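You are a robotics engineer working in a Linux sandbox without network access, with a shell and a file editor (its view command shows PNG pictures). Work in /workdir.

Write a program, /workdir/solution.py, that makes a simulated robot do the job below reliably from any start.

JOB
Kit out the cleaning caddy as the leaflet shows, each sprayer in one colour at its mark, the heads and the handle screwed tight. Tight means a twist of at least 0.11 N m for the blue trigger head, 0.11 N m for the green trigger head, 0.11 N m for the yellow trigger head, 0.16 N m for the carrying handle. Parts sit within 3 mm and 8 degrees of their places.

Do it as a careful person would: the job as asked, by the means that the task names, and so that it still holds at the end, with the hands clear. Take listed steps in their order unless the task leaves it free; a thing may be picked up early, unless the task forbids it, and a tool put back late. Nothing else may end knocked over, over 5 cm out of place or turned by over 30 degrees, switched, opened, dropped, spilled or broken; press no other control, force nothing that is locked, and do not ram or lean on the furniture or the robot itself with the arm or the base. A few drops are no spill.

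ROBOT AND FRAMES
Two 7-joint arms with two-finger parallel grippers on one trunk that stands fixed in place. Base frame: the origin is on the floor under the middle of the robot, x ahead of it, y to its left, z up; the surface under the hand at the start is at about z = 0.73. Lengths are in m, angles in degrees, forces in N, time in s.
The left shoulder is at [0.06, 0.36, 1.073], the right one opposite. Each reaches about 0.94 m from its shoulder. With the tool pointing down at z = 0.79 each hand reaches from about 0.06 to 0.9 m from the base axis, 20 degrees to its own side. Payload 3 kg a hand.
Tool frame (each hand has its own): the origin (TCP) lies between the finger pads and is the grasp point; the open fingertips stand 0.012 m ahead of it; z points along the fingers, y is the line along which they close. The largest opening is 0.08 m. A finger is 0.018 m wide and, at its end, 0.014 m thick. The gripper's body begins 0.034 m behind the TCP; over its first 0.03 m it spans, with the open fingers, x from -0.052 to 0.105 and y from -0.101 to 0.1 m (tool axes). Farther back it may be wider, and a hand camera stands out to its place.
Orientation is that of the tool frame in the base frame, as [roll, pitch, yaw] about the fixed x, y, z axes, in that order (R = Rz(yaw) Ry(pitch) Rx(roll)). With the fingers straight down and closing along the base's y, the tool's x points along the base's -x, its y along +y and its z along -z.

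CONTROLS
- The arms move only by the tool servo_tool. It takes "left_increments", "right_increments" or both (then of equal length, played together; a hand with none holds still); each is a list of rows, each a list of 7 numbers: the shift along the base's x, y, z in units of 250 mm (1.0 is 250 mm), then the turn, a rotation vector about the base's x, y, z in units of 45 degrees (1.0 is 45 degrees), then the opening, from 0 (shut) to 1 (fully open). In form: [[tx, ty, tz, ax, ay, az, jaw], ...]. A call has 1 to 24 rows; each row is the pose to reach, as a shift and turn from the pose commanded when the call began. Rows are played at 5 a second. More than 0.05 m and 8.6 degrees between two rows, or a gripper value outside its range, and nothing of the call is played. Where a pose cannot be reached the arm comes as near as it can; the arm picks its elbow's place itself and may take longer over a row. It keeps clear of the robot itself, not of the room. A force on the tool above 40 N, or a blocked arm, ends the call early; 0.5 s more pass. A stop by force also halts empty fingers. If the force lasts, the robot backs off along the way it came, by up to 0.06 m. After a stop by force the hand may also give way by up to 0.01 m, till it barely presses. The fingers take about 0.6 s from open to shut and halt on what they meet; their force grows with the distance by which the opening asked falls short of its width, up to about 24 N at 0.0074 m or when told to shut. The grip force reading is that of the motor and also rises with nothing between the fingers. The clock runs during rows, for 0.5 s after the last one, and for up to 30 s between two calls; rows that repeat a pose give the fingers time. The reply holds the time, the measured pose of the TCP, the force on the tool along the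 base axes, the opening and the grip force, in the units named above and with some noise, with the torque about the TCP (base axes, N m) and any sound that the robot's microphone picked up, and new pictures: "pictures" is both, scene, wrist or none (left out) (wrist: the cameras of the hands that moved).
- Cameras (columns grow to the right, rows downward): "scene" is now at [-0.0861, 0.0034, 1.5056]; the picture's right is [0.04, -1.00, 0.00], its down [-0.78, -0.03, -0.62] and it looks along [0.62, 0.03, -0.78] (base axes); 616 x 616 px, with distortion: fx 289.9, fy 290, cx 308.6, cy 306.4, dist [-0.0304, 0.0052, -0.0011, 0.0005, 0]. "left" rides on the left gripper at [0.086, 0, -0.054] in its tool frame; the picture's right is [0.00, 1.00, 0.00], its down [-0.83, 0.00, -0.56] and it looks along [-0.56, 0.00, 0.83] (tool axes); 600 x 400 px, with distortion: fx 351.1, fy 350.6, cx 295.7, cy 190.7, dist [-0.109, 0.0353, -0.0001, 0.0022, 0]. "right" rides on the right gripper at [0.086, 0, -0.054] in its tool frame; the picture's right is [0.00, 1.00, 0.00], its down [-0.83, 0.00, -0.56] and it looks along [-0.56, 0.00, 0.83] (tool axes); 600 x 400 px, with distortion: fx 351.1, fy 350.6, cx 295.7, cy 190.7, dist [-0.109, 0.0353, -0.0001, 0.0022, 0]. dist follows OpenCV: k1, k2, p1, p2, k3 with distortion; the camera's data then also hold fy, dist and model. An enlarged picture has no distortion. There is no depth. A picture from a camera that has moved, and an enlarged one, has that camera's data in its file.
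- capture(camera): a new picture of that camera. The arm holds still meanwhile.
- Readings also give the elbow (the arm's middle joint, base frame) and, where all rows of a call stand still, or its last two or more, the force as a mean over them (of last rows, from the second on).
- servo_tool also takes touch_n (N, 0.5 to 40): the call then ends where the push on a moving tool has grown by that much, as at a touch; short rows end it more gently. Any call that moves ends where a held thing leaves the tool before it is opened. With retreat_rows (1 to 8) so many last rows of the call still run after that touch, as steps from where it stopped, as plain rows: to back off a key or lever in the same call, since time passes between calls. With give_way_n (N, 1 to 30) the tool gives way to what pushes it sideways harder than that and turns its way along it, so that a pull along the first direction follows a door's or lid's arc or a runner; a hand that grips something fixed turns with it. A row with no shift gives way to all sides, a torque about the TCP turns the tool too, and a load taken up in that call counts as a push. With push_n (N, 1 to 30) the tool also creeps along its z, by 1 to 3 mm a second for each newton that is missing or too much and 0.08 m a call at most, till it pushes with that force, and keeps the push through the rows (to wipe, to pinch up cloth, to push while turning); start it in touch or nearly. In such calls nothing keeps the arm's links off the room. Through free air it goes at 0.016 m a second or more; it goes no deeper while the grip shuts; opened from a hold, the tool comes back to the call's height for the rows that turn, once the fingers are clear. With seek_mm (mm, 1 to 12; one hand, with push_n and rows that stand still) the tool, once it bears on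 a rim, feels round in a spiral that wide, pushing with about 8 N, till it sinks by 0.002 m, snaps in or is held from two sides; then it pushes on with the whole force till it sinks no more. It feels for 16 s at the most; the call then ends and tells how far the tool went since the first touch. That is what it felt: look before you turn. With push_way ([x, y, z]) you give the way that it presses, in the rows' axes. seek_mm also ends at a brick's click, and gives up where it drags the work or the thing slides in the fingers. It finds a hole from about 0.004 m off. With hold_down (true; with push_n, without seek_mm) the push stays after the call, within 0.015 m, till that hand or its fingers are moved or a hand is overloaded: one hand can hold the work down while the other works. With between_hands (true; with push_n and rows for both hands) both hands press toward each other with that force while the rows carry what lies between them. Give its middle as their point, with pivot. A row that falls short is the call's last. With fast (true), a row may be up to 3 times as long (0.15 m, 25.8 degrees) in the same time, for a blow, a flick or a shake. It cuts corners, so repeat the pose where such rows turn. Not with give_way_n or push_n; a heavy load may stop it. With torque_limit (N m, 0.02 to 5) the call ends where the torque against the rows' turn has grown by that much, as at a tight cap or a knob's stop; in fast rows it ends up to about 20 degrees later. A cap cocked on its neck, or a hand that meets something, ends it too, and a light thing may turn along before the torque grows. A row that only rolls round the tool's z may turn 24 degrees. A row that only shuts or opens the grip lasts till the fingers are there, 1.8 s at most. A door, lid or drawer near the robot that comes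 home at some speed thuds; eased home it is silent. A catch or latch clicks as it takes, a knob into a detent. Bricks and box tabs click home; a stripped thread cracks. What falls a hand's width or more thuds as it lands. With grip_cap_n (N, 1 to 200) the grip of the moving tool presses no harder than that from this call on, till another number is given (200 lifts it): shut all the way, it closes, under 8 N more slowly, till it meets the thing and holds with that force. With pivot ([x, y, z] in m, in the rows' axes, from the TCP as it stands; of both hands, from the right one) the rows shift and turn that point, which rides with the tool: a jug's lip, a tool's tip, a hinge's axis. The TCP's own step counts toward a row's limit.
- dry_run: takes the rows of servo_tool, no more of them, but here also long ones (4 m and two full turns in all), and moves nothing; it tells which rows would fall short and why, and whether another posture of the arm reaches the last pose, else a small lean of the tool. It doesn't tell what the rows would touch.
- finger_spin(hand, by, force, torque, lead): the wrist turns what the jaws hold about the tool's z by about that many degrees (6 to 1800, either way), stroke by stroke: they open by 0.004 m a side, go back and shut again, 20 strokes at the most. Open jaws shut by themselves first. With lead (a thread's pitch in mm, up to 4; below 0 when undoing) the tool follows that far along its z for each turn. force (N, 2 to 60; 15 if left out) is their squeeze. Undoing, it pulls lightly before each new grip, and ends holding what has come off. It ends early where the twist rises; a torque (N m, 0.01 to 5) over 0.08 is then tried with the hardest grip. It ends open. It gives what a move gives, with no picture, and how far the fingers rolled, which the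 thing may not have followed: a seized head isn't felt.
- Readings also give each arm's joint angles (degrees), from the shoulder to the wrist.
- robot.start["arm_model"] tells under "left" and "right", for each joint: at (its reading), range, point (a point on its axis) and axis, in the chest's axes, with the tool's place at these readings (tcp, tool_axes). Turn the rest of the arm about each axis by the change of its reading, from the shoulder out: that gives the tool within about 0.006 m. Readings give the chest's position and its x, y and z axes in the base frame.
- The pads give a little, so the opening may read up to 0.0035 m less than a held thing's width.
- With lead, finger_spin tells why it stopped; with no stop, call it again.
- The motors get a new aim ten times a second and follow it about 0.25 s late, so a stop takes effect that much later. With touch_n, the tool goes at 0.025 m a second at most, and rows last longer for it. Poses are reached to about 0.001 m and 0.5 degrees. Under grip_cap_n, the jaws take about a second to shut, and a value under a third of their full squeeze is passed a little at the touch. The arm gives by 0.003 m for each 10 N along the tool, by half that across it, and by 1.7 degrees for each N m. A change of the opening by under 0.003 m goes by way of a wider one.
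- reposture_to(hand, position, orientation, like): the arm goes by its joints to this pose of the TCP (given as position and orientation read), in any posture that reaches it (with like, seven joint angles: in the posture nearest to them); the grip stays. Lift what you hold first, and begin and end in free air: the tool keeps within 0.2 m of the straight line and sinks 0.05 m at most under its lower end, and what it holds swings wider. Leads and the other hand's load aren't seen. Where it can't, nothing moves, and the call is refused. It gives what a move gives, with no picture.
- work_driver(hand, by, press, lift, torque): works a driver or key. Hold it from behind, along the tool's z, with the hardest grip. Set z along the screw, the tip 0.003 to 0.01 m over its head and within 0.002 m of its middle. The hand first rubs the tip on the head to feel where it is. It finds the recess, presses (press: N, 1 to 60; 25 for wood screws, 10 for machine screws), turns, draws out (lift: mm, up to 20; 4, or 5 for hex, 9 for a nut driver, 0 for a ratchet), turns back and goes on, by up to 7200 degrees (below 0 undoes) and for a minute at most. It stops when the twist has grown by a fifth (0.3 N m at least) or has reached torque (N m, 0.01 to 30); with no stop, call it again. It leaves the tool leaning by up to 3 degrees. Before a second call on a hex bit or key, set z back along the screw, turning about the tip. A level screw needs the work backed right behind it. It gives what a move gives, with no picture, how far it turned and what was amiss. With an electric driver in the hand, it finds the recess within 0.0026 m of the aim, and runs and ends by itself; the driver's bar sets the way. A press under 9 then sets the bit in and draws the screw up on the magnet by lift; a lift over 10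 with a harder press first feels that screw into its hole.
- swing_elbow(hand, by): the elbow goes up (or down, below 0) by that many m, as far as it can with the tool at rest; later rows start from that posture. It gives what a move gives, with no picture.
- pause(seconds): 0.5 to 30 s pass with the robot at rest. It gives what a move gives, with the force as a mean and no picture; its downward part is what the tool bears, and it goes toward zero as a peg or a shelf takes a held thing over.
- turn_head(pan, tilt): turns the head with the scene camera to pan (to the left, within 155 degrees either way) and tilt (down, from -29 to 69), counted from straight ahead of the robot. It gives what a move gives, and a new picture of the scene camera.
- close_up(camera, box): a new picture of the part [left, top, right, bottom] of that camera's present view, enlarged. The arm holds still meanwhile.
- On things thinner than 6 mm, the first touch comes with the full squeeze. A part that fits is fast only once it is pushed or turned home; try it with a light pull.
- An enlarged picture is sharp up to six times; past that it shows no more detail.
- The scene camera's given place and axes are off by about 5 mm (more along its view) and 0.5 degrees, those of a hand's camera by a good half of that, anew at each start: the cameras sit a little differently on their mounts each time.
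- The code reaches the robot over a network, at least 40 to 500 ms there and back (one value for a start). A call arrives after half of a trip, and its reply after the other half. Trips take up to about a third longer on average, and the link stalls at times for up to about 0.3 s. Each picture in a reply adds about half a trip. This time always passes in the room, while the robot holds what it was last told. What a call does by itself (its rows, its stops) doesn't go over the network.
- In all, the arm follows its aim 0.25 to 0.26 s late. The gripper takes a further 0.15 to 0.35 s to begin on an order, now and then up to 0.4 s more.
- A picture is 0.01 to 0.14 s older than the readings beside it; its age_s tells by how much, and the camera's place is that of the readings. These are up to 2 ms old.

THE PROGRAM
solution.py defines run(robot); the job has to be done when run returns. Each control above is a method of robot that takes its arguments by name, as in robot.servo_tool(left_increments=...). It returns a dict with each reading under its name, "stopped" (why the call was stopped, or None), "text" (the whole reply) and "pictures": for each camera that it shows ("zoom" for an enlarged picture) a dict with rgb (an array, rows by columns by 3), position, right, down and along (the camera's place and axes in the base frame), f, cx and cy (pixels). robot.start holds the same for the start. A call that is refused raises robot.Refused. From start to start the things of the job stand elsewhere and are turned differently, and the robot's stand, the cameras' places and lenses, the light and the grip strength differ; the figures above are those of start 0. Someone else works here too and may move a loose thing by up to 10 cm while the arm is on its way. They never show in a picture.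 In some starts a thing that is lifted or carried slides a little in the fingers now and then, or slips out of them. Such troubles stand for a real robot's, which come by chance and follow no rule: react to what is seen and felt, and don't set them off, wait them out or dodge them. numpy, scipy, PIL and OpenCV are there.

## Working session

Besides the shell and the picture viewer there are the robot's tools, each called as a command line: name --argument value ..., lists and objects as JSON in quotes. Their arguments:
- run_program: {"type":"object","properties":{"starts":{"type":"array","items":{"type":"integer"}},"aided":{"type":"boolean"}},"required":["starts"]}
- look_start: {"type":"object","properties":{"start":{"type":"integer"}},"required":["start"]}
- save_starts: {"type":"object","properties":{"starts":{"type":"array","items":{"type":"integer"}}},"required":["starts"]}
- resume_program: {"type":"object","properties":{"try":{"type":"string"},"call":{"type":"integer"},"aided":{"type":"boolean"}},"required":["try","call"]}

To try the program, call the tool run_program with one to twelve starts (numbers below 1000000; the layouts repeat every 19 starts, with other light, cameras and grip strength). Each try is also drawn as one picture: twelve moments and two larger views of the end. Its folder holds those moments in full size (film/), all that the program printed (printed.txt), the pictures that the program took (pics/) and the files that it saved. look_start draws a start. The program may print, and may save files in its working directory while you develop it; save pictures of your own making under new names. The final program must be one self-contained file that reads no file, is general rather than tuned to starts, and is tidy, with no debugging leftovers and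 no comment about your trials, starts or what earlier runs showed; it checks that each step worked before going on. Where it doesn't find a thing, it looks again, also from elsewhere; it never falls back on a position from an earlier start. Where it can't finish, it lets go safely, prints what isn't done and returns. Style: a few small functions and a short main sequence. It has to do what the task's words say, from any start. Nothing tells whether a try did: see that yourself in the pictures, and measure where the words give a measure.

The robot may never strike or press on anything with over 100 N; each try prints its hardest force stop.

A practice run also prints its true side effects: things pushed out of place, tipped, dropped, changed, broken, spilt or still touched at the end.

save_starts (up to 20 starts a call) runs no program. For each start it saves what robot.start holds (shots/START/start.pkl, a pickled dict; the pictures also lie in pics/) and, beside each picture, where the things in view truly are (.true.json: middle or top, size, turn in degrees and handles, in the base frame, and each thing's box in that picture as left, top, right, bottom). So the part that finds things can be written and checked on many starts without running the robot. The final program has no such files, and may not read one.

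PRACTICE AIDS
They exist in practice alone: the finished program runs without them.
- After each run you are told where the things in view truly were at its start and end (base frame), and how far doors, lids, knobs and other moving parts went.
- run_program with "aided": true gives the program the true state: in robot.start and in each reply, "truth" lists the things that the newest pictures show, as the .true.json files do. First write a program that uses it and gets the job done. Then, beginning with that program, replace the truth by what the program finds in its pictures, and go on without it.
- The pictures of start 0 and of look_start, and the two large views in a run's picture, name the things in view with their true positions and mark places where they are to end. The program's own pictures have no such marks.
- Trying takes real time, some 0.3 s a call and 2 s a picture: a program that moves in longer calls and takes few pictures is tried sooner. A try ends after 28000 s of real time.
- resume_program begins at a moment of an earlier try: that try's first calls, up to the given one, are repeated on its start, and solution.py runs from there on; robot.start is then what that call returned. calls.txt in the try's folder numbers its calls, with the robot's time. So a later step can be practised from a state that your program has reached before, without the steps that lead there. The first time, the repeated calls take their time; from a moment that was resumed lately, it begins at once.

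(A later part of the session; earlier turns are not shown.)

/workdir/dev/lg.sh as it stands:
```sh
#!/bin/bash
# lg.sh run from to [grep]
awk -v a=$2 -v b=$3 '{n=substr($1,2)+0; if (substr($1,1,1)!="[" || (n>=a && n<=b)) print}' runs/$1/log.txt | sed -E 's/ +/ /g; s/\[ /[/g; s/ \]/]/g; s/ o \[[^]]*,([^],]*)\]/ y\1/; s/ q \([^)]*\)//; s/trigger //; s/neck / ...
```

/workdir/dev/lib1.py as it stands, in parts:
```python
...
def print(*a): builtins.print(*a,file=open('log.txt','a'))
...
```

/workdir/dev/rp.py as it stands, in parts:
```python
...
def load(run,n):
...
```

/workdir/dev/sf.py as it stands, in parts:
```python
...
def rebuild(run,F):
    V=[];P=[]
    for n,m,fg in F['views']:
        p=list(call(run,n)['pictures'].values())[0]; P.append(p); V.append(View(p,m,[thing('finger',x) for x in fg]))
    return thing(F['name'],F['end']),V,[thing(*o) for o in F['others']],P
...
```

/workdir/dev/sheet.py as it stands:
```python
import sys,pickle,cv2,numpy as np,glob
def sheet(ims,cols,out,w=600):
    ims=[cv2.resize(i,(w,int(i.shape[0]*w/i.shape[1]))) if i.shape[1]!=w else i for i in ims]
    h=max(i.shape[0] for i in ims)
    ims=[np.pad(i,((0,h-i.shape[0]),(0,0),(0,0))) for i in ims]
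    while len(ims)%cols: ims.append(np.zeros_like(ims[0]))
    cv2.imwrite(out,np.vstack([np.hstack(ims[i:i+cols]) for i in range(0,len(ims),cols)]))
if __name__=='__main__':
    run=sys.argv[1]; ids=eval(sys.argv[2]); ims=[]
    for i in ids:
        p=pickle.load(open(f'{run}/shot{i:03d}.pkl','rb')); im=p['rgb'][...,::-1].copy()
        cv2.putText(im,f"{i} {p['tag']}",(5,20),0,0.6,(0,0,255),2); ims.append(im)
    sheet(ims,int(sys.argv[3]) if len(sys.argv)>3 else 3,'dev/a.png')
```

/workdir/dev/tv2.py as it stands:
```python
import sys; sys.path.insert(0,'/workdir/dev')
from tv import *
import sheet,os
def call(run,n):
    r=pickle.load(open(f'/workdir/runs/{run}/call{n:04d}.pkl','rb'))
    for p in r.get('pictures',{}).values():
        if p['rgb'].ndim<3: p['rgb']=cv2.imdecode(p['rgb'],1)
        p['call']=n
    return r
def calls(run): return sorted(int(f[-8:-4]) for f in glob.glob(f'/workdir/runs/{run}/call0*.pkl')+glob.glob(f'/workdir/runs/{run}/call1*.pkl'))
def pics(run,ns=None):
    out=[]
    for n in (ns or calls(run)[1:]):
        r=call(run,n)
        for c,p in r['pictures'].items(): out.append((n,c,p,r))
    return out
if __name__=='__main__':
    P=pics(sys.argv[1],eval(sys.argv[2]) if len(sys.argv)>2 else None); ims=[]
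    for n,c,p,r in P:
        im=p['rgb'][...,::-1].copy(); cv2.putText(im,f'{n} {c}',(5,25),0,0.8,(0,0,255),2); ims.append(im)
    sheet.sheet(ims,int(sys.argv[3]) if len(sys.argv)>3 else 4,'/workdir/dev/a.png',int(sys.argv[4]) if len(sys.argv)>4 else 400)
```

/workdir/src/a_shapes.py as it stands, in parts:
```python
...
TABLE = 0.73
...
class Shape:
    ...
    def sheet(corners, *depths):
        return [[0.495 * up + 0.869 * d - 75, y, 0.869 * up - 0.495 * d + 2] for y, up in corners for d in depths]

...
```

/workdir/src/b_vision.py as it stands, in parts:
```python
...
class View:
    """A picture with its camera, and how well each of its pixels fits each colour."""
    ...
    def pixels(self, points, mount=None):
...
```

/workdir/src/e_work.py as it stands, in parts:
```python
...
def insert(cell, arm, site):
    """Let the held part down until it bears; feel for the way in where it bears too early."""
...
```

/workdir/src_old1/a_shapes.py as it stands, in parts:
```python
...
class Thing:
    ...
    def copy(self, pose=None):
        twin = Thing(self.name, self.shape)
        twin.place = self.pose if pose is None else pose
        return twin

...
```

run_program --starts '[330,331,332,333,334,335]' --aided true

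```text
start 330: the program ran to its end; ended at 679 s after 187 calls; force stops 0; side effects: none; picture: runs/028_start330/film.png
truly, at the start (base frame, m): cleaning caddy middle [0.393, -0.003, 0.751], turned 2.0 degrees; blue-banded bottle middle [0.259, 0.426, 0.782], turned -87.0 degrees; blue neck ring middle [0.426, 0.468, 0.734], turned 20.0 degrees; dip tube middle [0.531, 0.406, 0.797], turned -93.0 degrees; green-banded bottle middle [0.638, 0.304, 0.782], turned -171.0 degrees; green neck ring middle [0.51, 0.18, 0.734], turned -6.0 degrees; dip tube middle [0.528, 0.356, 0.797], turned -93.0 degrees; yellow-banded bottle middle [0.313, 0.209, 0.782], turned 158.0 degrees; yellow neck ring middle [0.361, 0.375, 0.734], turned 65.0 degrees; dip tube middle [0.526, 0.306, 0.797], turned -93.0 degrees; pumice block middle [0.614, 0.014, 0.748], turned 152.0 degrees; round scrubbing brush middle [0.519, -0.398, 0.76], turned -46.0 degrees; small orange funnel middle [0.641, -0.262, 0.759], turned 173.0 degrees; blue trigger head middle [0.41, -0.243, 0.756], turned 180.0 degrees; green trigger head middle [0.326, -0.323, 0.756], turned 36.0 degrees; yellow trigger head middle [0.306, -0.212, 0.756], turned -56.0 degrees
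truly, at the end (base frame, m): cleaning caddy middle [0.393, -0.003, 0.751], turned 2.0 degrees; blue-banded bottle middle [0.292, 0.035, 0.79], turned -87.0 degrees; blue neck ring middle [0.292, 0.035, 0.82], turned 20.0 degrees; dip tube middle [0.491, 0.039, 0.803], turned -90.0 degrees; green-banded bottle middle [0.392, 0.036, 0.79], turned -178.0 degrees; green neck ring middle [0.392, 0.037, 0.82], turned -16.0 degrees; dip tube middle [0.393, 0.037, 0.803], turned -88.0 degrees; yellow-banded bottle middle [0.491, 0.04, 0.79], turned -179.0 degrees; yellow neck ring middle [0.491, 0.04, 0.82], turned 64.0 degrees; dip tube middle [0.292, 0.035, 0.803], turned 98.0 degrees; pumice block middle [0.614, 0.014, 0.748], turned 152.0 degrees; round scrubbing brush middle [0.519, -0.398, 0.76], turned -46.0 degrees; small orange funnel middle [0.641, -0.262, 0.759], turned 173.0 degrees; blue trigger head middle [0.41, -0.243, 0.756], turned 180.0 degrees; green trigger head middle [0.662, -0.196, 0.756], turned 130.0 degrees; yellow trigger head middle [0.305, -0.212, 0.756], turned -57.0 degrees
Setback: test drop.
Setback: test drop.
Stopped: the green trigger head is nowhere to be seen. Not done: blue trigger head, green trigger head, yellow trigger head, handle, brush, pumice, funnel.

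start 331: the program ran to its end; ended at 857 s after 277 calls; force stops 0; side effects: none; picture: runs/028_start331/film.png
truly, at the start (base frame, m): cleaning caddy middle [0.442, 0.089, 0.751], turned -95.0 degrees; blue-banded bottle middle [0.433, 0.612, 0.782], turned -110.0 degrees; blue neck ring middle [0.352, 0.559, 0.734], turned 111.0 degrees; dip tube middle [0.537, 0.423, 0.797], turned -86.0 degrees; green-banded bottle middle [0.63, 0.338, 0.782], turned 114.0 degrees; green neck ring middle [0.453, 0.443, 0.734], turned -177.0 degrees; dip tube middle [0.541, 0.373, 0.797], turned -86.0 degrees; yellow-banded bottle middle [0.391, 0.297, 0.782], turned -174.0 degrees; yellow neck ring middle [0.303, 0.336, 0.734], turned 62.0 degrees; dip tube middle [0.544, 0.323, 0.797], turned -86.0 degrees; pumice block middle [0.497, -0.25, 0.748], turned 5.0 degrees; round scrubbing brush middle [0.419, -0.4, 0.76], turned -130.0 degrees; small orange funnel middle [0.312, -0.146, 0.759], turned 138.0 degrees; blue trigger head middle [0.445, -0.14, 0.756], turned 76.0 degrees; green trigger head middle [0.438, -0.321, 0.756], turned 8.0 degrees; yellow trigger head middle [0.294, -0.042, 0.756], turned -177.0 degrees
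truly, at the end (base frame, m): cleaning caddy middle [0.439, 0.089, 0.751], turned -96.0 degrees; blue-banded bottle middle [0.489, 0.184, 0.79], turned -98.0 degrees; blue neck ring middle [0.488, 0.184, 0.82], turned 117.0 degrees; green-banded bottle middle [0.479, 0.085, 0.79], turned 81.0 degrees; green neck ring middle [0.479, 0.085, 0.82], turned 172.0 degrees; yellow-banded bottle middle [0.468, -0.015, 0.79], turned 171.0 degrees; yellow neck ring middle [0.469, -0.015, 0.82], turned 56.0 degrees; pumice block middle [0.497, -0.25, 0.748], turned 5.0 degrees; round scrubbing brush middle [0.403, -0.016, 0.768], turned 147.0 degrees; small orange funnel middle [0.312, -0.146, 0.759], turned 138.0 degrees; blue trigger head middle [0.489, 0.193, 0.854], turned -93.0 degrees; green trigger head middle [0.48, 0.093, 0.854], turned -96.0 degrees; yellow trigger head middle [0.469, -0.006, 0.854], turned -96.0 degrees; carrying handle middle [0.414, 0.092, 0.838], turned -95.0 degrees; tube rack middle [0.541, 0.373, 0.783], turned -86.0 degrees
Setback: test drop.
Setback: test drop.
Setback: the green trigger head could not be grasped again.
Setback: test drop.
Stopped: the brush is nowhere to be seen. Not done: brush, pumice, funnel.

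start 332: the program ran to its end; ended at 1099 s after 311 calls; force stops 0; side effects: caddy head yellow on the floor; picture: runs/028_start332/film.png
truly, at the start (base frame, m): cleaning caddy middle [0.563, 0.003, 0.751], turned -87.0 degrees; blue-banded bottle middle [0.476, 0.22, 0.782], turned 144.0 degrees; blue neck ring middle [0.453, 0.369, 0.734], turned 7.0 degrees; dip tube middle [0.588, 0.396, 0.797], turned -60.0 degrees; green-banded bottle middle [0.369, 0.271, 0.782], turned -62.0 degrees; green neck ring middle [0.43, 0.07, 0.734], turned 22.0 degrees; dip tube middle [0.613, 0.353, 0.797], turned -60.0 degrees; yellow-banded bottle middle [0.699, 0.031, 0.782], turned 76.0 degrees; yellow neck ring middle [0.38, -0.023, 0.734], turned 44.0 degrees; dip tube middle [0.638, 0.309, 0.797], turned -60.0 degrees; pumice block middle [0.795, -0.415, 0.748], turned 32.0 degrees; round scrubbing brush middle [0.517, -0.319, 0.76], turned 163.0 degrees; small orange funnel middle [0.405, -0.103, 0.759], turned -79.0 degrees; blue trigger head middle [0.437, -0.226, 0.756], turned -70.0 degrees; green trigger head middle [0.401, -0.414, 0.756], turned 158.0 degrees; yellow trigger head middle [0.355, -0.33, 0.756], turned 86.0 degrees
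truly, at the end (base frame, m): cleaning caddy middle [0.563, 0.003, 0.751], turned -87.0 degrees; blue-banded bottle middle [0.599, 0.105, 0.79], turned 90.0 degrees; blue neck ring middle [0.599, 0.105, 0.82], turned 3.0 degrees; dip tube middle [0.607, -0.095, 0.803], turned -57.0 degrees; green-banded bottle middle [0.603, 0.005, 0.79], turned -90.0 degrees; green neck ring middle [0.604, 0.005, 0.82], turned 20.0 degrees; yellow-banded bottle middle [0.607, -0.095, 0.79], turned 92.0 degrees; yellow neck ring middle [0.607, -0.094, 0.82], turned 49.0 degrees; pumice block middle [0.795, -0.415, 0.748], turned 32.0 degrees; round scrubbing brush middle [0.517, -0.319, 0.76], turned 163.0 degrees; small orange funnel middle [0.405, -0.103, 0.759], turned -79.0 degrees; blue trigger head middle [0.598, 0.113, 0.854], turned -86.0 degrees; green trigger head middle [0.603, 0.013, 0.854], turned -87.0 degrees; yellow trigger head middle [-0.015, -0.689, 0.015], turned -128.0 degrees; carrying handle middle [0.636, -0.268, 0.807], turned -39.0 degrees; tube rack middle [0.613, 0.353, 0.783], turned -60.0 degrees
Setback: test drop.
Setback: the arm fell short.
Setback: stopped in row 13 (left hand): the held thing left the tool; the commanded pose is now the measured one.
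Setback: stopped in row 5 (right hand): the held thing left the tool; the commanded pose is now the measured one.
Setback: stopped in row 24 (right hand): the held thing left the tool; the commanded pose is now the measured one.
Stopped: the yellow trigger head is nowhere to be seen. Not done: yellow trigger head, handle, brush, pumice, funnel.

start 333: the program ran to its end; ended at 843 s after 253 calls; force stops 0; side effects: caddy handle on the floor; picture: runs/028_start333/film.png
truly, at the start (base frame, m): cleaning caddy middle [0.589, -0.071, 0.751], turned 8.0 degrees; blue-banded bottle middle [0.608, 0.083, 0.782], turned 82.0 degrees; blue neck ring middle [0.597, 0.451, 0.734], turned -128.0 degrees; dip tube middle [0.767, 0.215, 0.797], turned -118.0 degrees; green-banded bottle middle [0.89, 0.275, 0.782], turned -110.0 degrees; green neck ring middle [0.512, 0.115, 0.734], turned 146.0 degrees; dip tube middle [0.744, 0.171, 0.797], turned -118.0 degrees; yellow-banded bottle middle [0.708, 0.311, 0.782], turned 95.0 degrees; yellow neck ring middle [0.485, 0.198, 0.734], turned 54.0 degrees; dip tube middle [0.721, 0.126, 0.797], turned -118.0 degrees; pumice block middle [0.685, -0.348, 0.748], turned 1.0 degrees; round scrubbing brush middle [0.472, -0.448, 0.76], turned 170.0 degrees; small orange funnel middle [0.677, -0.223, 0.759], turned -113.0 degrees; blue trigger head middle [0.484, -0.338, 0.756], turned -17.0 degrees; green trigger head middle [0.685, -0.5, 0.756], turned 24.0 degrees; yellow trigger head middle [0.555, -0.26, 0.756], turned -34.0 degrees
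truly, at the end (base frame, m): cleaning caddy middle [0.589, -0.071, 0.751], turned 8.0 degrees; blue-banded bottle middle [0.485, -0.045, 0.79], turned 96.0 degrees; green-banded bottle middle [0.582, -0.026, 0.792], turned -172.0 degrees; green neck ring middle [0.582, -0.022, 0.822], turned 145.0 degrees; yellow-banded bottle middle [0.683, -0.017, 0.79], turned 95.0 degrees; yellow neck ring middle [0.682, -0.017, 0.82], turned 59.0 degrees; dip tube middle [0.484, -0.045, 0.803], turned -115.0 degrees; pumice block middle [0.685, -0.351, 0.748], turned -6.0 degrees; round scrubbing brush middle [0.472, -0.448, 0.76], turned 170.0 degrees; small orange funnel middle [0.722, -0.299, 0.759], turned -131.0 degrees; blue trigger head middle [0.476, -0.047, 0.854], turned 9.0 degrees; green trigger head middle [0.572, -0.02, 0.856], turned 10.0 degrees; yellow trigger head middle [0.674, -0.018, 0.854], turned 8.0 degrees; carrying handle middle [0.365, 0.125, 0.015], turned 148.0 degrees
Setback: test drop.
Setback: test drop.
Setback: the funnel has moved.
Stopped: the handle is nowhere to be seen. Not done: handle, brush, pumice, funnel.

start 334: the program ran to its end; ended at 1194 s after 338 calls; force stops 0; side effects: none; picture: runs/028_start334/film.png
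truly, at the start (base frame, m): cleaning caddy middle [0.471, -0.085, 0.751], turned 30.0 degrees; blue-banded bottle middle [0.561, 0.181, 0.782], turned 2.0 degrees; blue neck ring middle [0.351, 0.306, 0.734], turned -85.0 degrees; dip tube middle [0.48, 0.244, 0.797], turned -91.0 degrees; green-banded bottle middle [0.261, 0.171, 0.782], turned 92.0 degrees; green neck ring middle [0.32, 0.125, 0.734], turned -87.0 degrees; dip tube middle [0.479, 0.194, 0.797], turned -91.0 degrees; yellow-banded bottle middle [0.587, 0.275, 0.782], turned -28.0 degrees; yellow neck ring middle [0.259, 0.107, 0.734], turned 151.0 degrees; dip tube middle [0.479, 0.144, 0.797], turned -91.0 degrees; pumice block middle [0.638, -0.448, 0.748], turned 11.0 degrees; round scrubbing brush middle [0.434, -0.274, 0.76], turned 89.0 degrees; small orange funnel middle [0.42, -0.452, 0.759], turned 94.0 degrees; blue trigger head middle [0.332, -0.365, 0.756], turned 159.0 degrees; green trigger head middle [0.286, -0.468, 0.756], turned -8.0 degrees; yellow trigger head middle [0.239, -0.159, 0.756], turned -93.0 degrees
truly, at the end (base frame, m): cleaning caddy middle [0.469, -0.085, 0.751], turned 29.0 degrees; blue-banded bottle middle [0.363, -0.098, 0.79], turned 27.0 degrees; blue neck ring middle [0.363, -0.099, 0.82], turned -89.0 degrees; dip tube middle [0.537, -0.002, 0.803], turned -94.0 degrees; green-banded bottle middle [0.45, -0.05, 0.79], turned 117.0 degrees; green neck ring middle [0.45, -0.05, 0.82], turned -88.0 degrees; dip tube middle [0.45, -0.05, 0.803], turned -94.0 degrees; yellow-banded bottle middle [0.537, -0.001, 0.79], turned -63.0 degrees; yellow neck ring middle [0.536, -0.002, 0.82], turned 147.0 degrees; dip tube middle [0.362, -0.099, 0.803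], turned -67.0 degrees; pumice block middle [0.401, -0.168, 0.756], turned 29.0 degrees; round scrubbing brush middle [0.583, -0.066, 0.768], turned -111.0 degrees; small orange funnel middle [0.536, -0.101, 0.789], turned 151.0 degrees; blue trigger head middle [0.355, -0.103, 0.854], turned 30.0 degrees; green trigger head middle [0.442, -0.054, 0.854], turned 29.0 degrees; yellow trigger head middle [0.529, -0.005, 0.854], turned 28.0 degrees
Setback: stopped in row 7 (left hand): the held thing left the tool; the commanded pose is now the measured one.
Setback: test drop.
Setback: test drop.
Setback: test drop.
Setback: test drop.

start 335: the program ran to its end; ended at 545 s after 167 calls; force stops 0; side effects: none; picture: runs/028_start335/film.png
truly, at the start (base frame, m): cleaning caddy middle [0.645, -0.006, 0.751], turned 25.0 degrees; blue-banded bottle middle [0.478, 0.211, 0.782], turned 18.0 degrees; blue neck ring middle [0.43, 0.069, 0.734], turned 108.0 degrees; dip tube middle [0.676, 0.293, 0.797], turned -98.0 degrees; green-banded bottle middle [0.505, 0.328, 0.782], turned 160.0 degrees; green neck ring middle [0.514, 0.471, 0.734], turned 39.0 degrees; dip tube middle [0.669, 0.244, 0.797], turned -98.0 degrees; yellow-banded bottle middle [0.767, 0.304, 0.782], turned 131.0 degrees; yellow neck ring middle [0.418, 0.325, 0.734], turned -178.0 degrees; dip tube middle [0.662, 0.194, 0.797], turned -98.0 degrees; pumice block middle [0.589, -0.312, 0.748], turned -109.0 degrees; round scrubbing brush middle [0.564, -0.408, 0.76], turned 82.0 degrees; small orange funnel middle [0.515, -0.272, 0.759], turned 19.0 degrees; blue trigger head middle [0.398, -0.273, 0.756], turned -24.0 degrees; green trigger head middle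 [0.439, -0.386, 0.756], turned -23.0 degrees; yellow trigger head middle [0.48, -0.18, 0.756], turned 10.0 degrees
truly, at the end (base frame, m): cleaning caddy middle [0.645, -0.006, 0.751], turned 25.0 degrees; blue-banded bottle middle [0.537, -0.013, 0.79], turned 26.0 degrees; blue neck ring middle [0.536, -0.012, 0.82], turned 106.0 degrees; dip tube middle [0.676, 0.293, 0.797], turned -98.0 degrees; green-banded bottle middle [0.627, 0.031, 0.79], turned 115.0 degrees; green neck ring middle [0.627, 0.031, 0.82], turned 36.0 degrees; dip tube middle [0.663, 0.195, 0.797], turned -82.0 degrees; yellow-banded bottle middle [0.718, 0.074, 0.79], turned 116.0 degrees; yellow neck ring middle [0.717, 0.074, 0.82], turned 172.0 degrees; dip tube middle [0.538, -0.012, 0.803], turned -109.0 degrees; pumice block middle [0.589, -0.312, 0.748], turned -109.0 degrees; round scrubbing brush middle [0.564, -0.408, 0.76], turned 82.0 degrees; small orange funnel middle [0.515, -0.272, 0.759], turned 19.0 degrees; blue trigger head middle [0.398, -0.273, 0.756], turned -24.0 degrees; green trigger head middle [0.439, -0.386, 0.756], turned -23.0 degrees; yellow trigger head middle [0.48, -0.18, 0.756], turned 10.0 degrees
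Setback: test drop.
Setback: test drop.
Stopped: the dip tube of the green bottle is nowhere to be seen. Not done: dip tube of the green bottle, dip tube of the yellow bottle, blue trigger head, green trigger head, yellow trigger head, handle, brush, pumice, funnel.
```

```bash
cd /workdir; for r in 330 331 332 333 335; do W=170 dev/lg.sh 028_start$r 18 999 "SETBACK|identified|HARNESS" | sed 's/\. / /g; s/; the commanded.*//' | tail -12; echo; done
```

```text
[72 240] HARNESS blue tube 10 15 [0.4 0.16 0.98 36.99 -0.02]
[74 246] SETBACK test drop
[91 312] identified blue tube 0.85 [406.7 212.1 733.21] 83.24 None
[122 414] HARNESS green head 8 18 [0.35 -0.24 0.95 -148.02 -0.02]
[124 419] SETBACK test drop

[21 82] HARNESS blue bottle 11 22 [0.46 0.42 0.97 47.06 -0.]
[23 89] SETBACK test drop
[35 132] identified blue bottle 0.68 [465.73 392.98 730.] 0.00 None
[87 292] HARNESS blue tube 5 10 [0.54 0.32 0.98 -40.56 0.]
[89 296] SETBACK test drop
[95 315] identified blue tube 0.82 [544.19 323.62 746.93] 0.24 rack
[129 419] SETBACK the green head could not be grasped again
[239 737] HARNESS brush 18 23 [0.38 -0.02 0.99 39.24 -11.7]
[241 744] SETBACK test drop

[98 334] SETBACK stopped in row 13 (left hand): the held thing left the tool
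[104 355] identified blue tube 0.84 [621.87 223.8 732.26] 63.92 None
[116 418] identified blue tube 0.86 [443.04 369.7 733.36] 83.88 None
[169 583] SETBACK stopped in row 5 (right hand): the held thing left the tool
[176 603] identified green head 0.86 [380.01 -405.67 736.57] 23.17 None
[210 710] SETBACK stopped in row 24 (right hand): the held thing left the tool
[217 733] identified yellow head 0.80 [445.21 -187.87 783.79] 179.80 None
[226 769] identified yellow head 0.80 [386.47 -235.42 783.47] 179.48 None
[235 802] identified yellow head 0.75 [357.51 -236.45 783.63] 179.63 None
[244 838] identified yellow head 0.74 [342.24 -230.32 783.66] 179.23 None
[253 874] identified yellow head 0.79 [330.29 -225.57 783.54] 179.55 None
[263 918] identified yellow head 0.71 [307.44 -212.93 784.3] 178.67 None

[138 411] HARNESS yellow head 8 17 [0.59 -0.2 0.95 -19.84 0.02]
[140 416] SETBACK test drop
[147 437] identified yellow head 0.64 [650.24 -190.87 730.] 0.00 None
[172 508] HARNESS handle 11 19 [0.67 -0.19 1.04 20.95 -0.]
[174 513] SETBACK test drop
[186 557] identified handle 0.54 [691.3 -224.38 764.61] 88.16 None
[186 557] SETBACK the funnel has moved

[61 188] HARNESS yellow ring 8 16 [0.51 0.25 0.88 -31.37 -0.03]
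[63 192] SETBACK test drop
[74 228] identified yellow ring 0.72 [510.32 255.19 730.] 0.00 None
[93 279] HARNESS green tube 6 12 [0.66 0.21 0.98 52.23 0.05]
[95 283] SETBACK test drop
```

```bash
cd /workdir; cat dev/t_case.py | cut -c1-240; echo; cat > dev/tr.py <<'E'
import sys,pickle,glob,numpy as np
run,name,a,b=sys.argv[1:5]; last=None
for n in range(int(a),int(b)):
    try: r=pickle.load(open(f'runs/{run}/call{n:04d}.pkl','rb'))
    except FileNotFoundError: break
    T=[(t['centre'],t['yaw'],t['tilt']) for t in (r.get('truth') or []) if name in t['name']]
    if T and T!=last: print(n,T); last=T
E
python dev/tr.py 028_start330 "green trig" 120 190;  W=170 dev/lg.sh 028_start330 122 140 "fit green head|^.[0-9]+ [0-9]+. [LR] " | head -30
```

```text
import os,sys,re; sys.path.insert(0,'/workdir/dev'); os.chdir('/workdir')
import rp, t_find, t_plan, pickle, numpy as np, time
from rp import views
T=t_plan
def located(run,n,name):
    f=f'/workdir/dev/case_{run}_{n}.pkl'
    if not os.path.exists(f):
        cell=rp.load(run,n); p=cell.by[name]; ns=[k for k in range(n+1,n+26) if os.path.exists(f'/workdir/runs/{run}/call{k:04d}.pkl')]
        end=[int(m[1]) for m in re.finditer(r'\[(\d+) \d+\] identified',open(f'/workdir/runs/{run}/log.txt').read()) if int(m[1])>n][:1]
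        V=views(cell,run,[k for k in ns if not end or k<=end[0]]); last=p.middle; spot=np.r_[last[:2],cell.floor(last)+0.02]; tried=[]
        for k in range(3):
            close=V[:4] if k==0 else sorted(V,key=lambda v:np.linalg.norm(np.cross(v.given[:3,2],spot-v.eye)))[:4]
            if cell.identify(p,close,spot): break
            tried.append(spot); spot=cell.likeliest_spot(p,V[:4*k+4],tried)
        pickle.dump({t.name:(t.place,t.carrier and t.carrier.name) for t in cell.loose+cell.tubes},open(f,'wb'))
    cell=T.Cell(T.Fake(pickle.load(open(f'/workdir/runs/{run}/call0000.pkl','rb')))); by={t.name:t for t in cell.loose+cell.tubes}; by[None]=None
    for k,(place,c) in pickle.load(open(f,'rb')).items(): by[k].place,by[k].carrier=place,by[c]
    return cell,by[name]
if __name__=='__main__':
  for run,n,name in t_find.cases(sys.argv[1:]):
    cell,p=located(run,n,name); T.out=[]; todo=[p]; t0=time.process_time()
    if not p.fallen: continue
    try:
        for k in range(8):
            if todo: T.advance(cell,todo)
    except T.Impasse as e: T.out.append('FAIL '+str(e))
    print(run,name[-14:],f'{time.process_time()-t0:.0f}s',' '.join(T.out),flush=True)

120 [([0.326, -0.323, 0.756], 36.0, 0)]
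122 [([0.326, -0.323, 0.757], 36.0, 0)]
123 [([0.644, -0.219, 0.767], 144.0, 174)]
124 [([0.662, -0.196, 0.756], 130.0, 136)]
[122 414] L 2 p [0.3335,-0.3176,0.7732] y36.3 F [-0.4,0.5,-0.8] w 19.4 
[123 418] L 12 p [0.3646,-0.123,0.9448] y25.6 F [-0.4,-0.9,-0.1] w 31.6 (heard: thud)
[124 419] L 2 p [0.3649,-0.1232,0.9447] y25.7 F [0.4,-0.1,0.2] w 0.1 
[125 421] L 2 p [0.3649,-0.1232,0.9448] y25.7 F [1.1,-0.1,-0.3] w 14.0 
[126 423] L 5 p [0.3667,-0.1218,0.9927] y25.7 F [-0.1,-0.1,-0.1] w 14.0 
[127 427] L 17 p [0.4798,0.5215,1.1004] y119.8 F [0.1,-0.2,1.0] w 14.0 
[128 432] R 20 p [0.4456,-0.0965,0.9535] y17.9 F [0.6,-0.4,0.1] w 79.7 
[129 436] R 17 p [0.3385,-0.2305,0.9873] y-102.2 F [0.3,0.4,-0.7] w 79.7 
[130 439] R 10 p [0.3793,-0.1186,0.9718] y-161.9 F [-0.4,0.0,-0.5] w 79.7 
[131 443] R 12 p [0.2985,-0.065,0.9521] y138.1 F [0.9,-0.1,-0.9] w 79.7 
[132 447] R 14 p [0.3232,-0.1411,1.101] y-130.1 F [-0.5,0.3,0.3] w 79.7 
[133 451] R 18 p [0.7469,-0.2086,0.9907] y-4.4 F [0.8,-0.7,-0.4] w 79.7 
[134 456] R 20 p [0.6176,-0.2444,0.924] y-124.7 F [1.0,0.1,-0.2] w 79.7 
[135 459] R 10 p [0.6716,-0.2015,0.9312] y175.1 F [0.1,-0.5,0.0] w 79.7 
[136 462] R 10 p [0.6241,-0.1514,0.9241] y115.0 F [-0.7,-0.1,0.1] w 79.7 
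[136 462] fit green head 4 q 0.28 d [-1.7 -0.4 -0.6] ERR [3.4 3.2 -10.1] yaw 65.6 tilt 105.6/136 
[136 462] fit green head 4 q 0.27 d [-0.4 0.3 -1.1] ERR [-0.5 13.8 -5.3] yaw 100.1 tilt 25.5/136 
[136 462] fit green head 4 q 0.28 d [-0.2 0.3 0.7] ERR [2.9 7. -16.7] yaw 101.3 tilt 95.7/136 
[136 462] fit green head 4 q 0.28 d [0.3 -0.1 -1.2] ERR [1.8 3.4 -7.7] yaw 62.4 tilt 124.0/136 
[136 462] fit green head 4 q 0.32 d [0.2 0.5 -0.1] ERR [1.9 5.4 -1.3] yaw 38.0 tilt 172.3/136 
[136 462] fit green head 4 q 0.27 d [-0.3 0.5 -0.7] ERR [3. 6.9 -8.] yaw 102.8 tilt 91.4/136 
[136 462] fit green head 4 q 0.32 d [-1. 1.6 -1.9] ERR [3.4 9.8 -4.3] yaw 40.9 tilt 36.7/136 
[136 462] fit green head 4 q 0.26 d [-1.6 1.3 -0.4] ERR [-4.5 10.8 1.4] yaw 69.3 tilt 10.9/136 
[137 471] R 24 p [0.7376,-0.1719,1.0104] y-98.2 F [0.7,0.1,0.4] w 79.7 
[138 475] R 14 p [0.8121,-0.1831,1.0122] y-3.3 F [-0.1,-0.3,0.7] w 79.7 
[139 480] R 21 p [0.6496,-0.2209,0.8962] y-123.4 F [0.9,-0.5,-0.8] w 79.7 
[140 483] R 10 p [0.6971,-0.1771,0.9632] y176.4 F [0.5,-0.6,0.4] w 79.7 
```

```bash
cd /workdir; python dev/tv2.py 028_start330 "[133,134,135,136]" 2 500; cp dev/a.png dev/b.png;  python dev/tv2.py 028_start332 "[213,214,215,216]" 2 500; python -c "
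import cv2,numpy as np
cv2.imwrite('/workdir/dev/a.png',np.vstack([cv2.imread('/workdir/dev/b.png'),cv2.imread('/workdir/dev/a.png')]))"
```

```text
(no output)
```

View /workdir/dev/a.png

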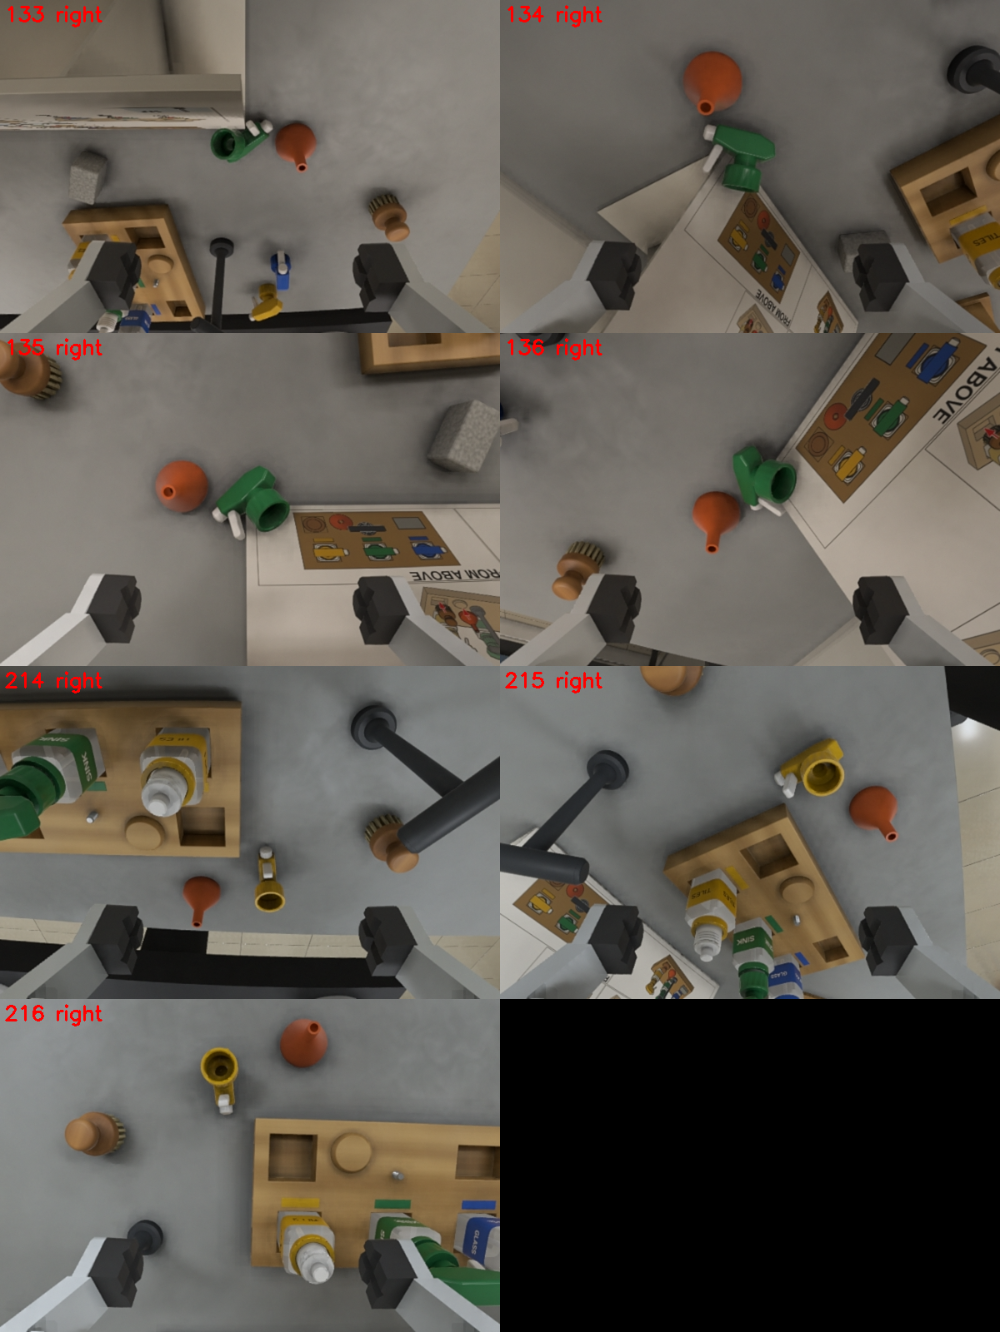

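```bash
cd /workdir; ls -d runs/0{19,2}*/ 2>/dev/null| wc -l; for d in runs/0*_start*; do [ -f $d/log.txt ] || continue; grep -E "^\[[0-9]+ [0-9]+\] [LR] .*held thing left" $d/log.txt | while read l; do n=$(echo $l | sed -E 's/^\[([0-9]+) .*/\1/'); p=$(awk -v n=$n '{m=substr($1,2)+0; if (m<=n && $3=="plan") s=$4" "$5" "$6} END{print s}' $d/log.txt); echo "${d#runs/} $p $(echo $l | sed -E 's/ o \[.*\) +([0-9]* ?\()/ \1/; s/: the held.*//' | cut -c1-70)"; done; done; for d in runs/0*_start*; do [ -f $d/log.txt ] && echo -n "${d#runs/}:$(grep -c ' plan ' $d/log.txt) "; done
```

```text
46
019_start16 green trigger head [110 368] R 22 p [0.6052,-0.0882,0.9379] 20 (right hand)
019_start17 green bottle left [30 98] L 21 p [0.6597,0.1608,0.967] 9 (left hand)
020_start101 green trigger head [124 372] R 24 p [0.4011,-0.4095,0.9664] 16 (right hand)
025_start303 dip tube of [92 279] R 6 {'touch_n': 5} p [0.4708,0.0179,0.9835] 1 (right hand)
028_start332 dip tube of [98 334] L 13 p [0.6008,0.1022,0.986] 13 (left hand)
028_start332 green trigger head [169 583] R 24 p [0.3913,-0.4098,0.8387] 5 (right hand)
028_start332 yellow trigger head [210 710] R 24 p [0.5313,-0.1556,0.9448] 24 (right hand)
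028_start334 yellow bottle left [41 149] L 17 p [0.5877,0.2746,0.9513] 7 (left hand)
007_start0:0 008_start0:0 009_start0:0 010_start0:0 011_start0:0 011_start1:0 011_start10:0 011_start11:0 011_start2:0 011_start3:0 011_start4:0 011_start5:0 011_start6:0 011_start7:0 011_start8:0 011_start9:0 012_start0:0 012_start6:0 013_start1:0 013_start10:0 013_start11:0 013_start12:0 013_start13:0 013_start2:0 013_start3:0 013_start4:0 013_start5:0 013_start7:0 013_start8:0 013_start9:0 014_start10:1 014_start12:1 015_start12:12 016_start0:12 016_start10:14 016_start12:8 017_start1:0 017_start12:0 018_start0:9 018_start1:34 018_start3:9 019_start14:12 019_start15:12 019_start16:11 019_start17:2 019_start18:24 019_start2:22 020_start100:16 020_start101:19 020_start102:13 020_start103:17 021_start104:8 021_start105:10 021_start106:10 021_start107:12 021_start108:12 021_start109:1 021_start110:7 021_start111:3 022_start200:16 022_start201:19 022_start202:16 022_start203:17 022_start204:16 022_start205:16 023_start201:1 024_start201:7 025_start300:32 025_start301:9 025_start302:32 025_start303:22 025_start304:22 025_start305:23 026_start310:9 026_start311:12 026_start312:11 026_start313:9 027_start320:12 027_start321:15 027_start322:18 027_start323:12 028_start330:11 028_start331:16 028_start332:23 028_start333:15 028_start334:25 028_start335:9 
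```

```bash
cd /workdir; python dev/tr.py 028_start333 "carrying" 168 260 | head -14; python dev/tr.py 028_start333 "green-b" 30 260 | tail -4;  W=170 dev/lg.sh 028_start333 186 200 "plan|^.[0-9]+ [0-9]+. [LR] |SETB|ident" | head -24;  W=170 dev/lg.sh 028_start333 88 135 "plan|tight|settled|miss" | head -24
```

```text
130 [([0.584, -0.031, 0.79], -173.0, 0)]
131 [([0.584, -0.031, 0.79], -175.0, 0)]
173 [([0.582, -0.026, 0.792], -172.0, 8)]
190 [([0.582, -0.026, 0.792], -172.0, 7)]
[186 557] R 22 p [0.6058,0.0113,1.0233] y124.2 F [0.3,0.5,-0.4] w 80.0 
[186 557] identified handle 0.54 [691.3 -224.38 764.61] 88.16 None
[186 557] SETBACK the funnel has moved
[186 557] plan handle right 16.06 0.01 [0.69 -0.16 0.77 -85.11 12.] [0.33 0.09 0.77 64.89 12.] 88.16 88.16 None
[187 590] R 11 p [0.6867,-0.168,0.8107] y94.8 F [1.0,0.1,0.8] w 29.3 
[188 593] R 12 t6 p [0.685,-0.1562,0.7665] y95.3 F [0.5,0.7,0.4] w 29.3 
[189 594] R 2 p [0.685,-0.1563,0.7664] y95.3 F [0.1,0.3,-0.6] w 12.8 
[190 600] R 24 p [0.4177,0.0324,0.9538] y-152.8 F [-0.9,0.5,-0.4] w 12.8 
[191 603] R 11 p [0.3308,0.0972,0.8199] y-115.5 F [0.1,0.6,-0.7] w 12.8 
[192 607] R 17 t3 p [0.326,0.0951,0.7562] y-114.5 F [-1.4,-0.2,-0.7] w 12.8 
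[193 609] R 2 p [0.3261,0.0951,0.7558] y-114.5 F [-0.5,0.2,-0.9] w 27.1 (heard: thud)
[194 611] R 6 p [0.3301,0.1017,0.8006] y-114.5 F [0.5,0.5,0.0] w 27.1 
[195 616] R 20 p [0.4801,-0.5218,1.1018] y-119.9 F [-0.6,-0.3,-0.6] w 27.1 
[196 622] L 21 p [0.3658,0.0505,0.9055] y-27.7 F [-0.2,0.8,0.1] w 79.8 
[197 626] L 17 p [0.3146,0.1301,0.9037] y92.2 F [0.4,-0.3,-0.3] w 79.8 
[198 628] L 10 p [0.3391,0.0643,0.9106] y151.9 F [-0.2,-0.4,-0.7] w 79.8 
[199 631] L 10 p [0.2721,0.0474,0.9033] y-148.0 F [0.2,0.5,-0.5] w 79.8 
[200 639] L 24 p [0.236,0.0205,0.9181] y33.1 F [0.8,0.0,1.0] w 79.8 
[88 269] miss yellow tube [-0.16 0.37 0.28]
[88 269] miss yellow tube [-0.16 0.37 0.28]
[88 269] miss yellow tube [-0.16 0.37 0.28]
[90 272] settled yellow tube 0.61 [-0.12 0.17 0.56] 0.28 -0.01
[90 272] plan blue head right 1.55 0.02 [0.49 -0.34 0.77 -18. 0.] [0.48 -0.05 0.88 23.4 0.] 0.00 0.00 blue bottle
[97 295] miss blue head [-1.11 -0.12 0.9]
[97 295] miss blue head [-1.11 -0.12 0.9]
[97 295] miss blue head [-1.11 -0.12 0.9]
[111 336] tightened blue head 736.01 (0 0 0.03 0.21 0.27)
[113 339] settled blue head 0.82 [-0.1 0.24 -0.11] 0.42 0.23
[113 339] plan green head right 0.08 0.02 [0.69 -0.5 0.77 22.81 0.] [0.58 -0.03 0.88 23.38 0.] 0.00 0.00 green bottle
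[119 359] miss green head [-0.38 -0.38 1.]
[119 359] miss green head [-0.38 -0.38 1.]
[119 359] miss green head [-0.38 -0.38 1.]
[133 400] tightened green head 738.79 (0 0 0.10 0.26 0.39)
[135 404] settled green head 0.82 [-0.65 -0.68 -0.13] 0.55 -1.97
[135 404] plan yellow head right 0.48 0.02 [0.56 -0.26 0.77 -34.08 0.] [0.68 -0.02 0.88 22.67 0.] 0.00 0.00 yellow bottle
```

```bash
cd /workdir; python dev/tv2.py 028_start333 "[177,179,184,187,191,194]" 3 430; grep -E "^\[(173|174|190) [0-9]+\] R" runs/028_start333/log.txt | cut -c1-250; python - <<'E'
import pickle
for n in (171,173,177,186,191,194,197):
    r=pickle.load(open(f'/workdir/runs/028_start333/call{n:04d}.pkl','rb')); print(n,[(t['name'][:9],t['centre'],t['tilt']) for t in r.get('truth') or [] if 'handle' in t['name'] or 'funnel' in t['name']])
E
```

```text
[173 512] R 15  p [0.5941,-0.0954,1.0434] o [-179.7,0.3,-174.0] F [-1.3,0.2,0.4] Tz 0.00 w 29.1 q (37 9 -11 110 1 59 19)  (heard: thud)
[174 513] R 2  p [0.594,-0.0959,1.0434] o [-179.8,0.2,-173.9] F [0.0,0.9,0.3] Tz -0.04 w 0.1 q (37 9 -11 110 1 59 18)  
[190 600] R 24  p [0.4177,0.0324,0.9538] o [179.9,-11.8,-152.8] F [-0.9,0.5,-0.4] Tz -0.02 w 12.8 q (33 11 13 120 1 59 18)  
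171 [('small ora', [0.681, -0.226, 0.759], 0)]
173 [('small ora', [0.722, -0.299, 0.759], 0)]
177 [('small ora', [0.722, -0.299, 0.759], 0)]
186 [('small ora', [0.722, -0.299, 0.759], 0)]
191 [('small ora', [0.722, -0.299, 0.759], 0)]
194 [('small ora', [0.722, -0.299, 0.759], 0)]
197 [('small ora', [0.722, -0.299, 0.759], 0)]
```

View /workdir/dev/a.png

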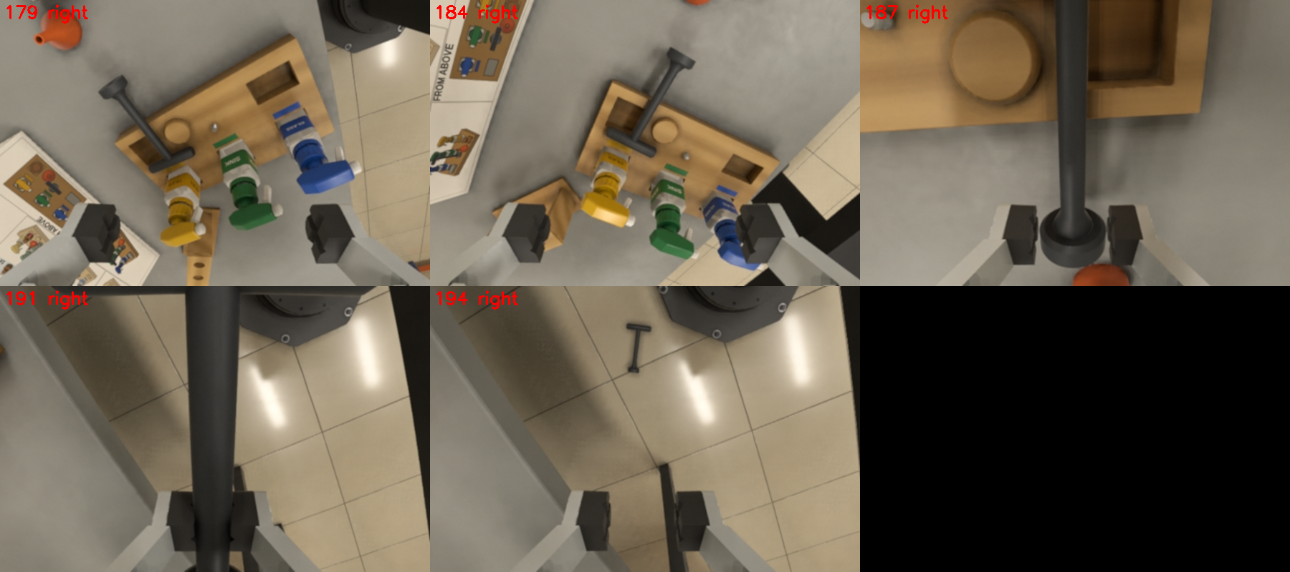

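```bash
cd /workdir; cat > dev/t_tab.py <<'E'
import sys; sys.path.insert(0,'/workdir/dev')
from sf import *
xs=np.arange(1.25,0.05,-0.004); ys=np.arange(0.9,-0.9,-0.004); G=np.stack([*np.meshgrid(xs,ys,indexing='ij'),np.full((len(xs),len(ys)),TABLE)],-1)
ims=[]
for run in sys.argv[1:]:
    st=pickle.load(open(f'/workdir/runs/{run}/call0000.pkl','rb')); p=st['pictures']['scene']; v=View(p)
    im=cv2.remap(p['rgb'][...,::-1],v.pixels(G).astype(np.float32),None,cv2.INTER_LINEAR).copy()
    for x in np.arange(0.2,1.3,0.2): cv2.line(im,(0,int((1.25-x)/0.004)),(12,int((1.25-x)/0.004)),(0,0,255),1); cv2.putText(im,f'{x:.1f}',(14,int((1.25-x)/0.004)+4),0,0.35,(0,0,255),1)
    for y in (-0.6,0,0.6): cv2.line(im,(int((0.9-y)/0.004),290),(int((0.9-y)/0.004),300),(0,0,255),1)
    cv2.putText(im,run[4:],(180,14),0,0.45,(0,0,255),1); ims.append(im)
sheet.sheet(ims,3,'/workdir/dev/a.png',450)
E
python dev/t_tab.py 028_start33{0,1,2,3,4,5} 027_start32{0,2,3}
```

```text
(no output)
```

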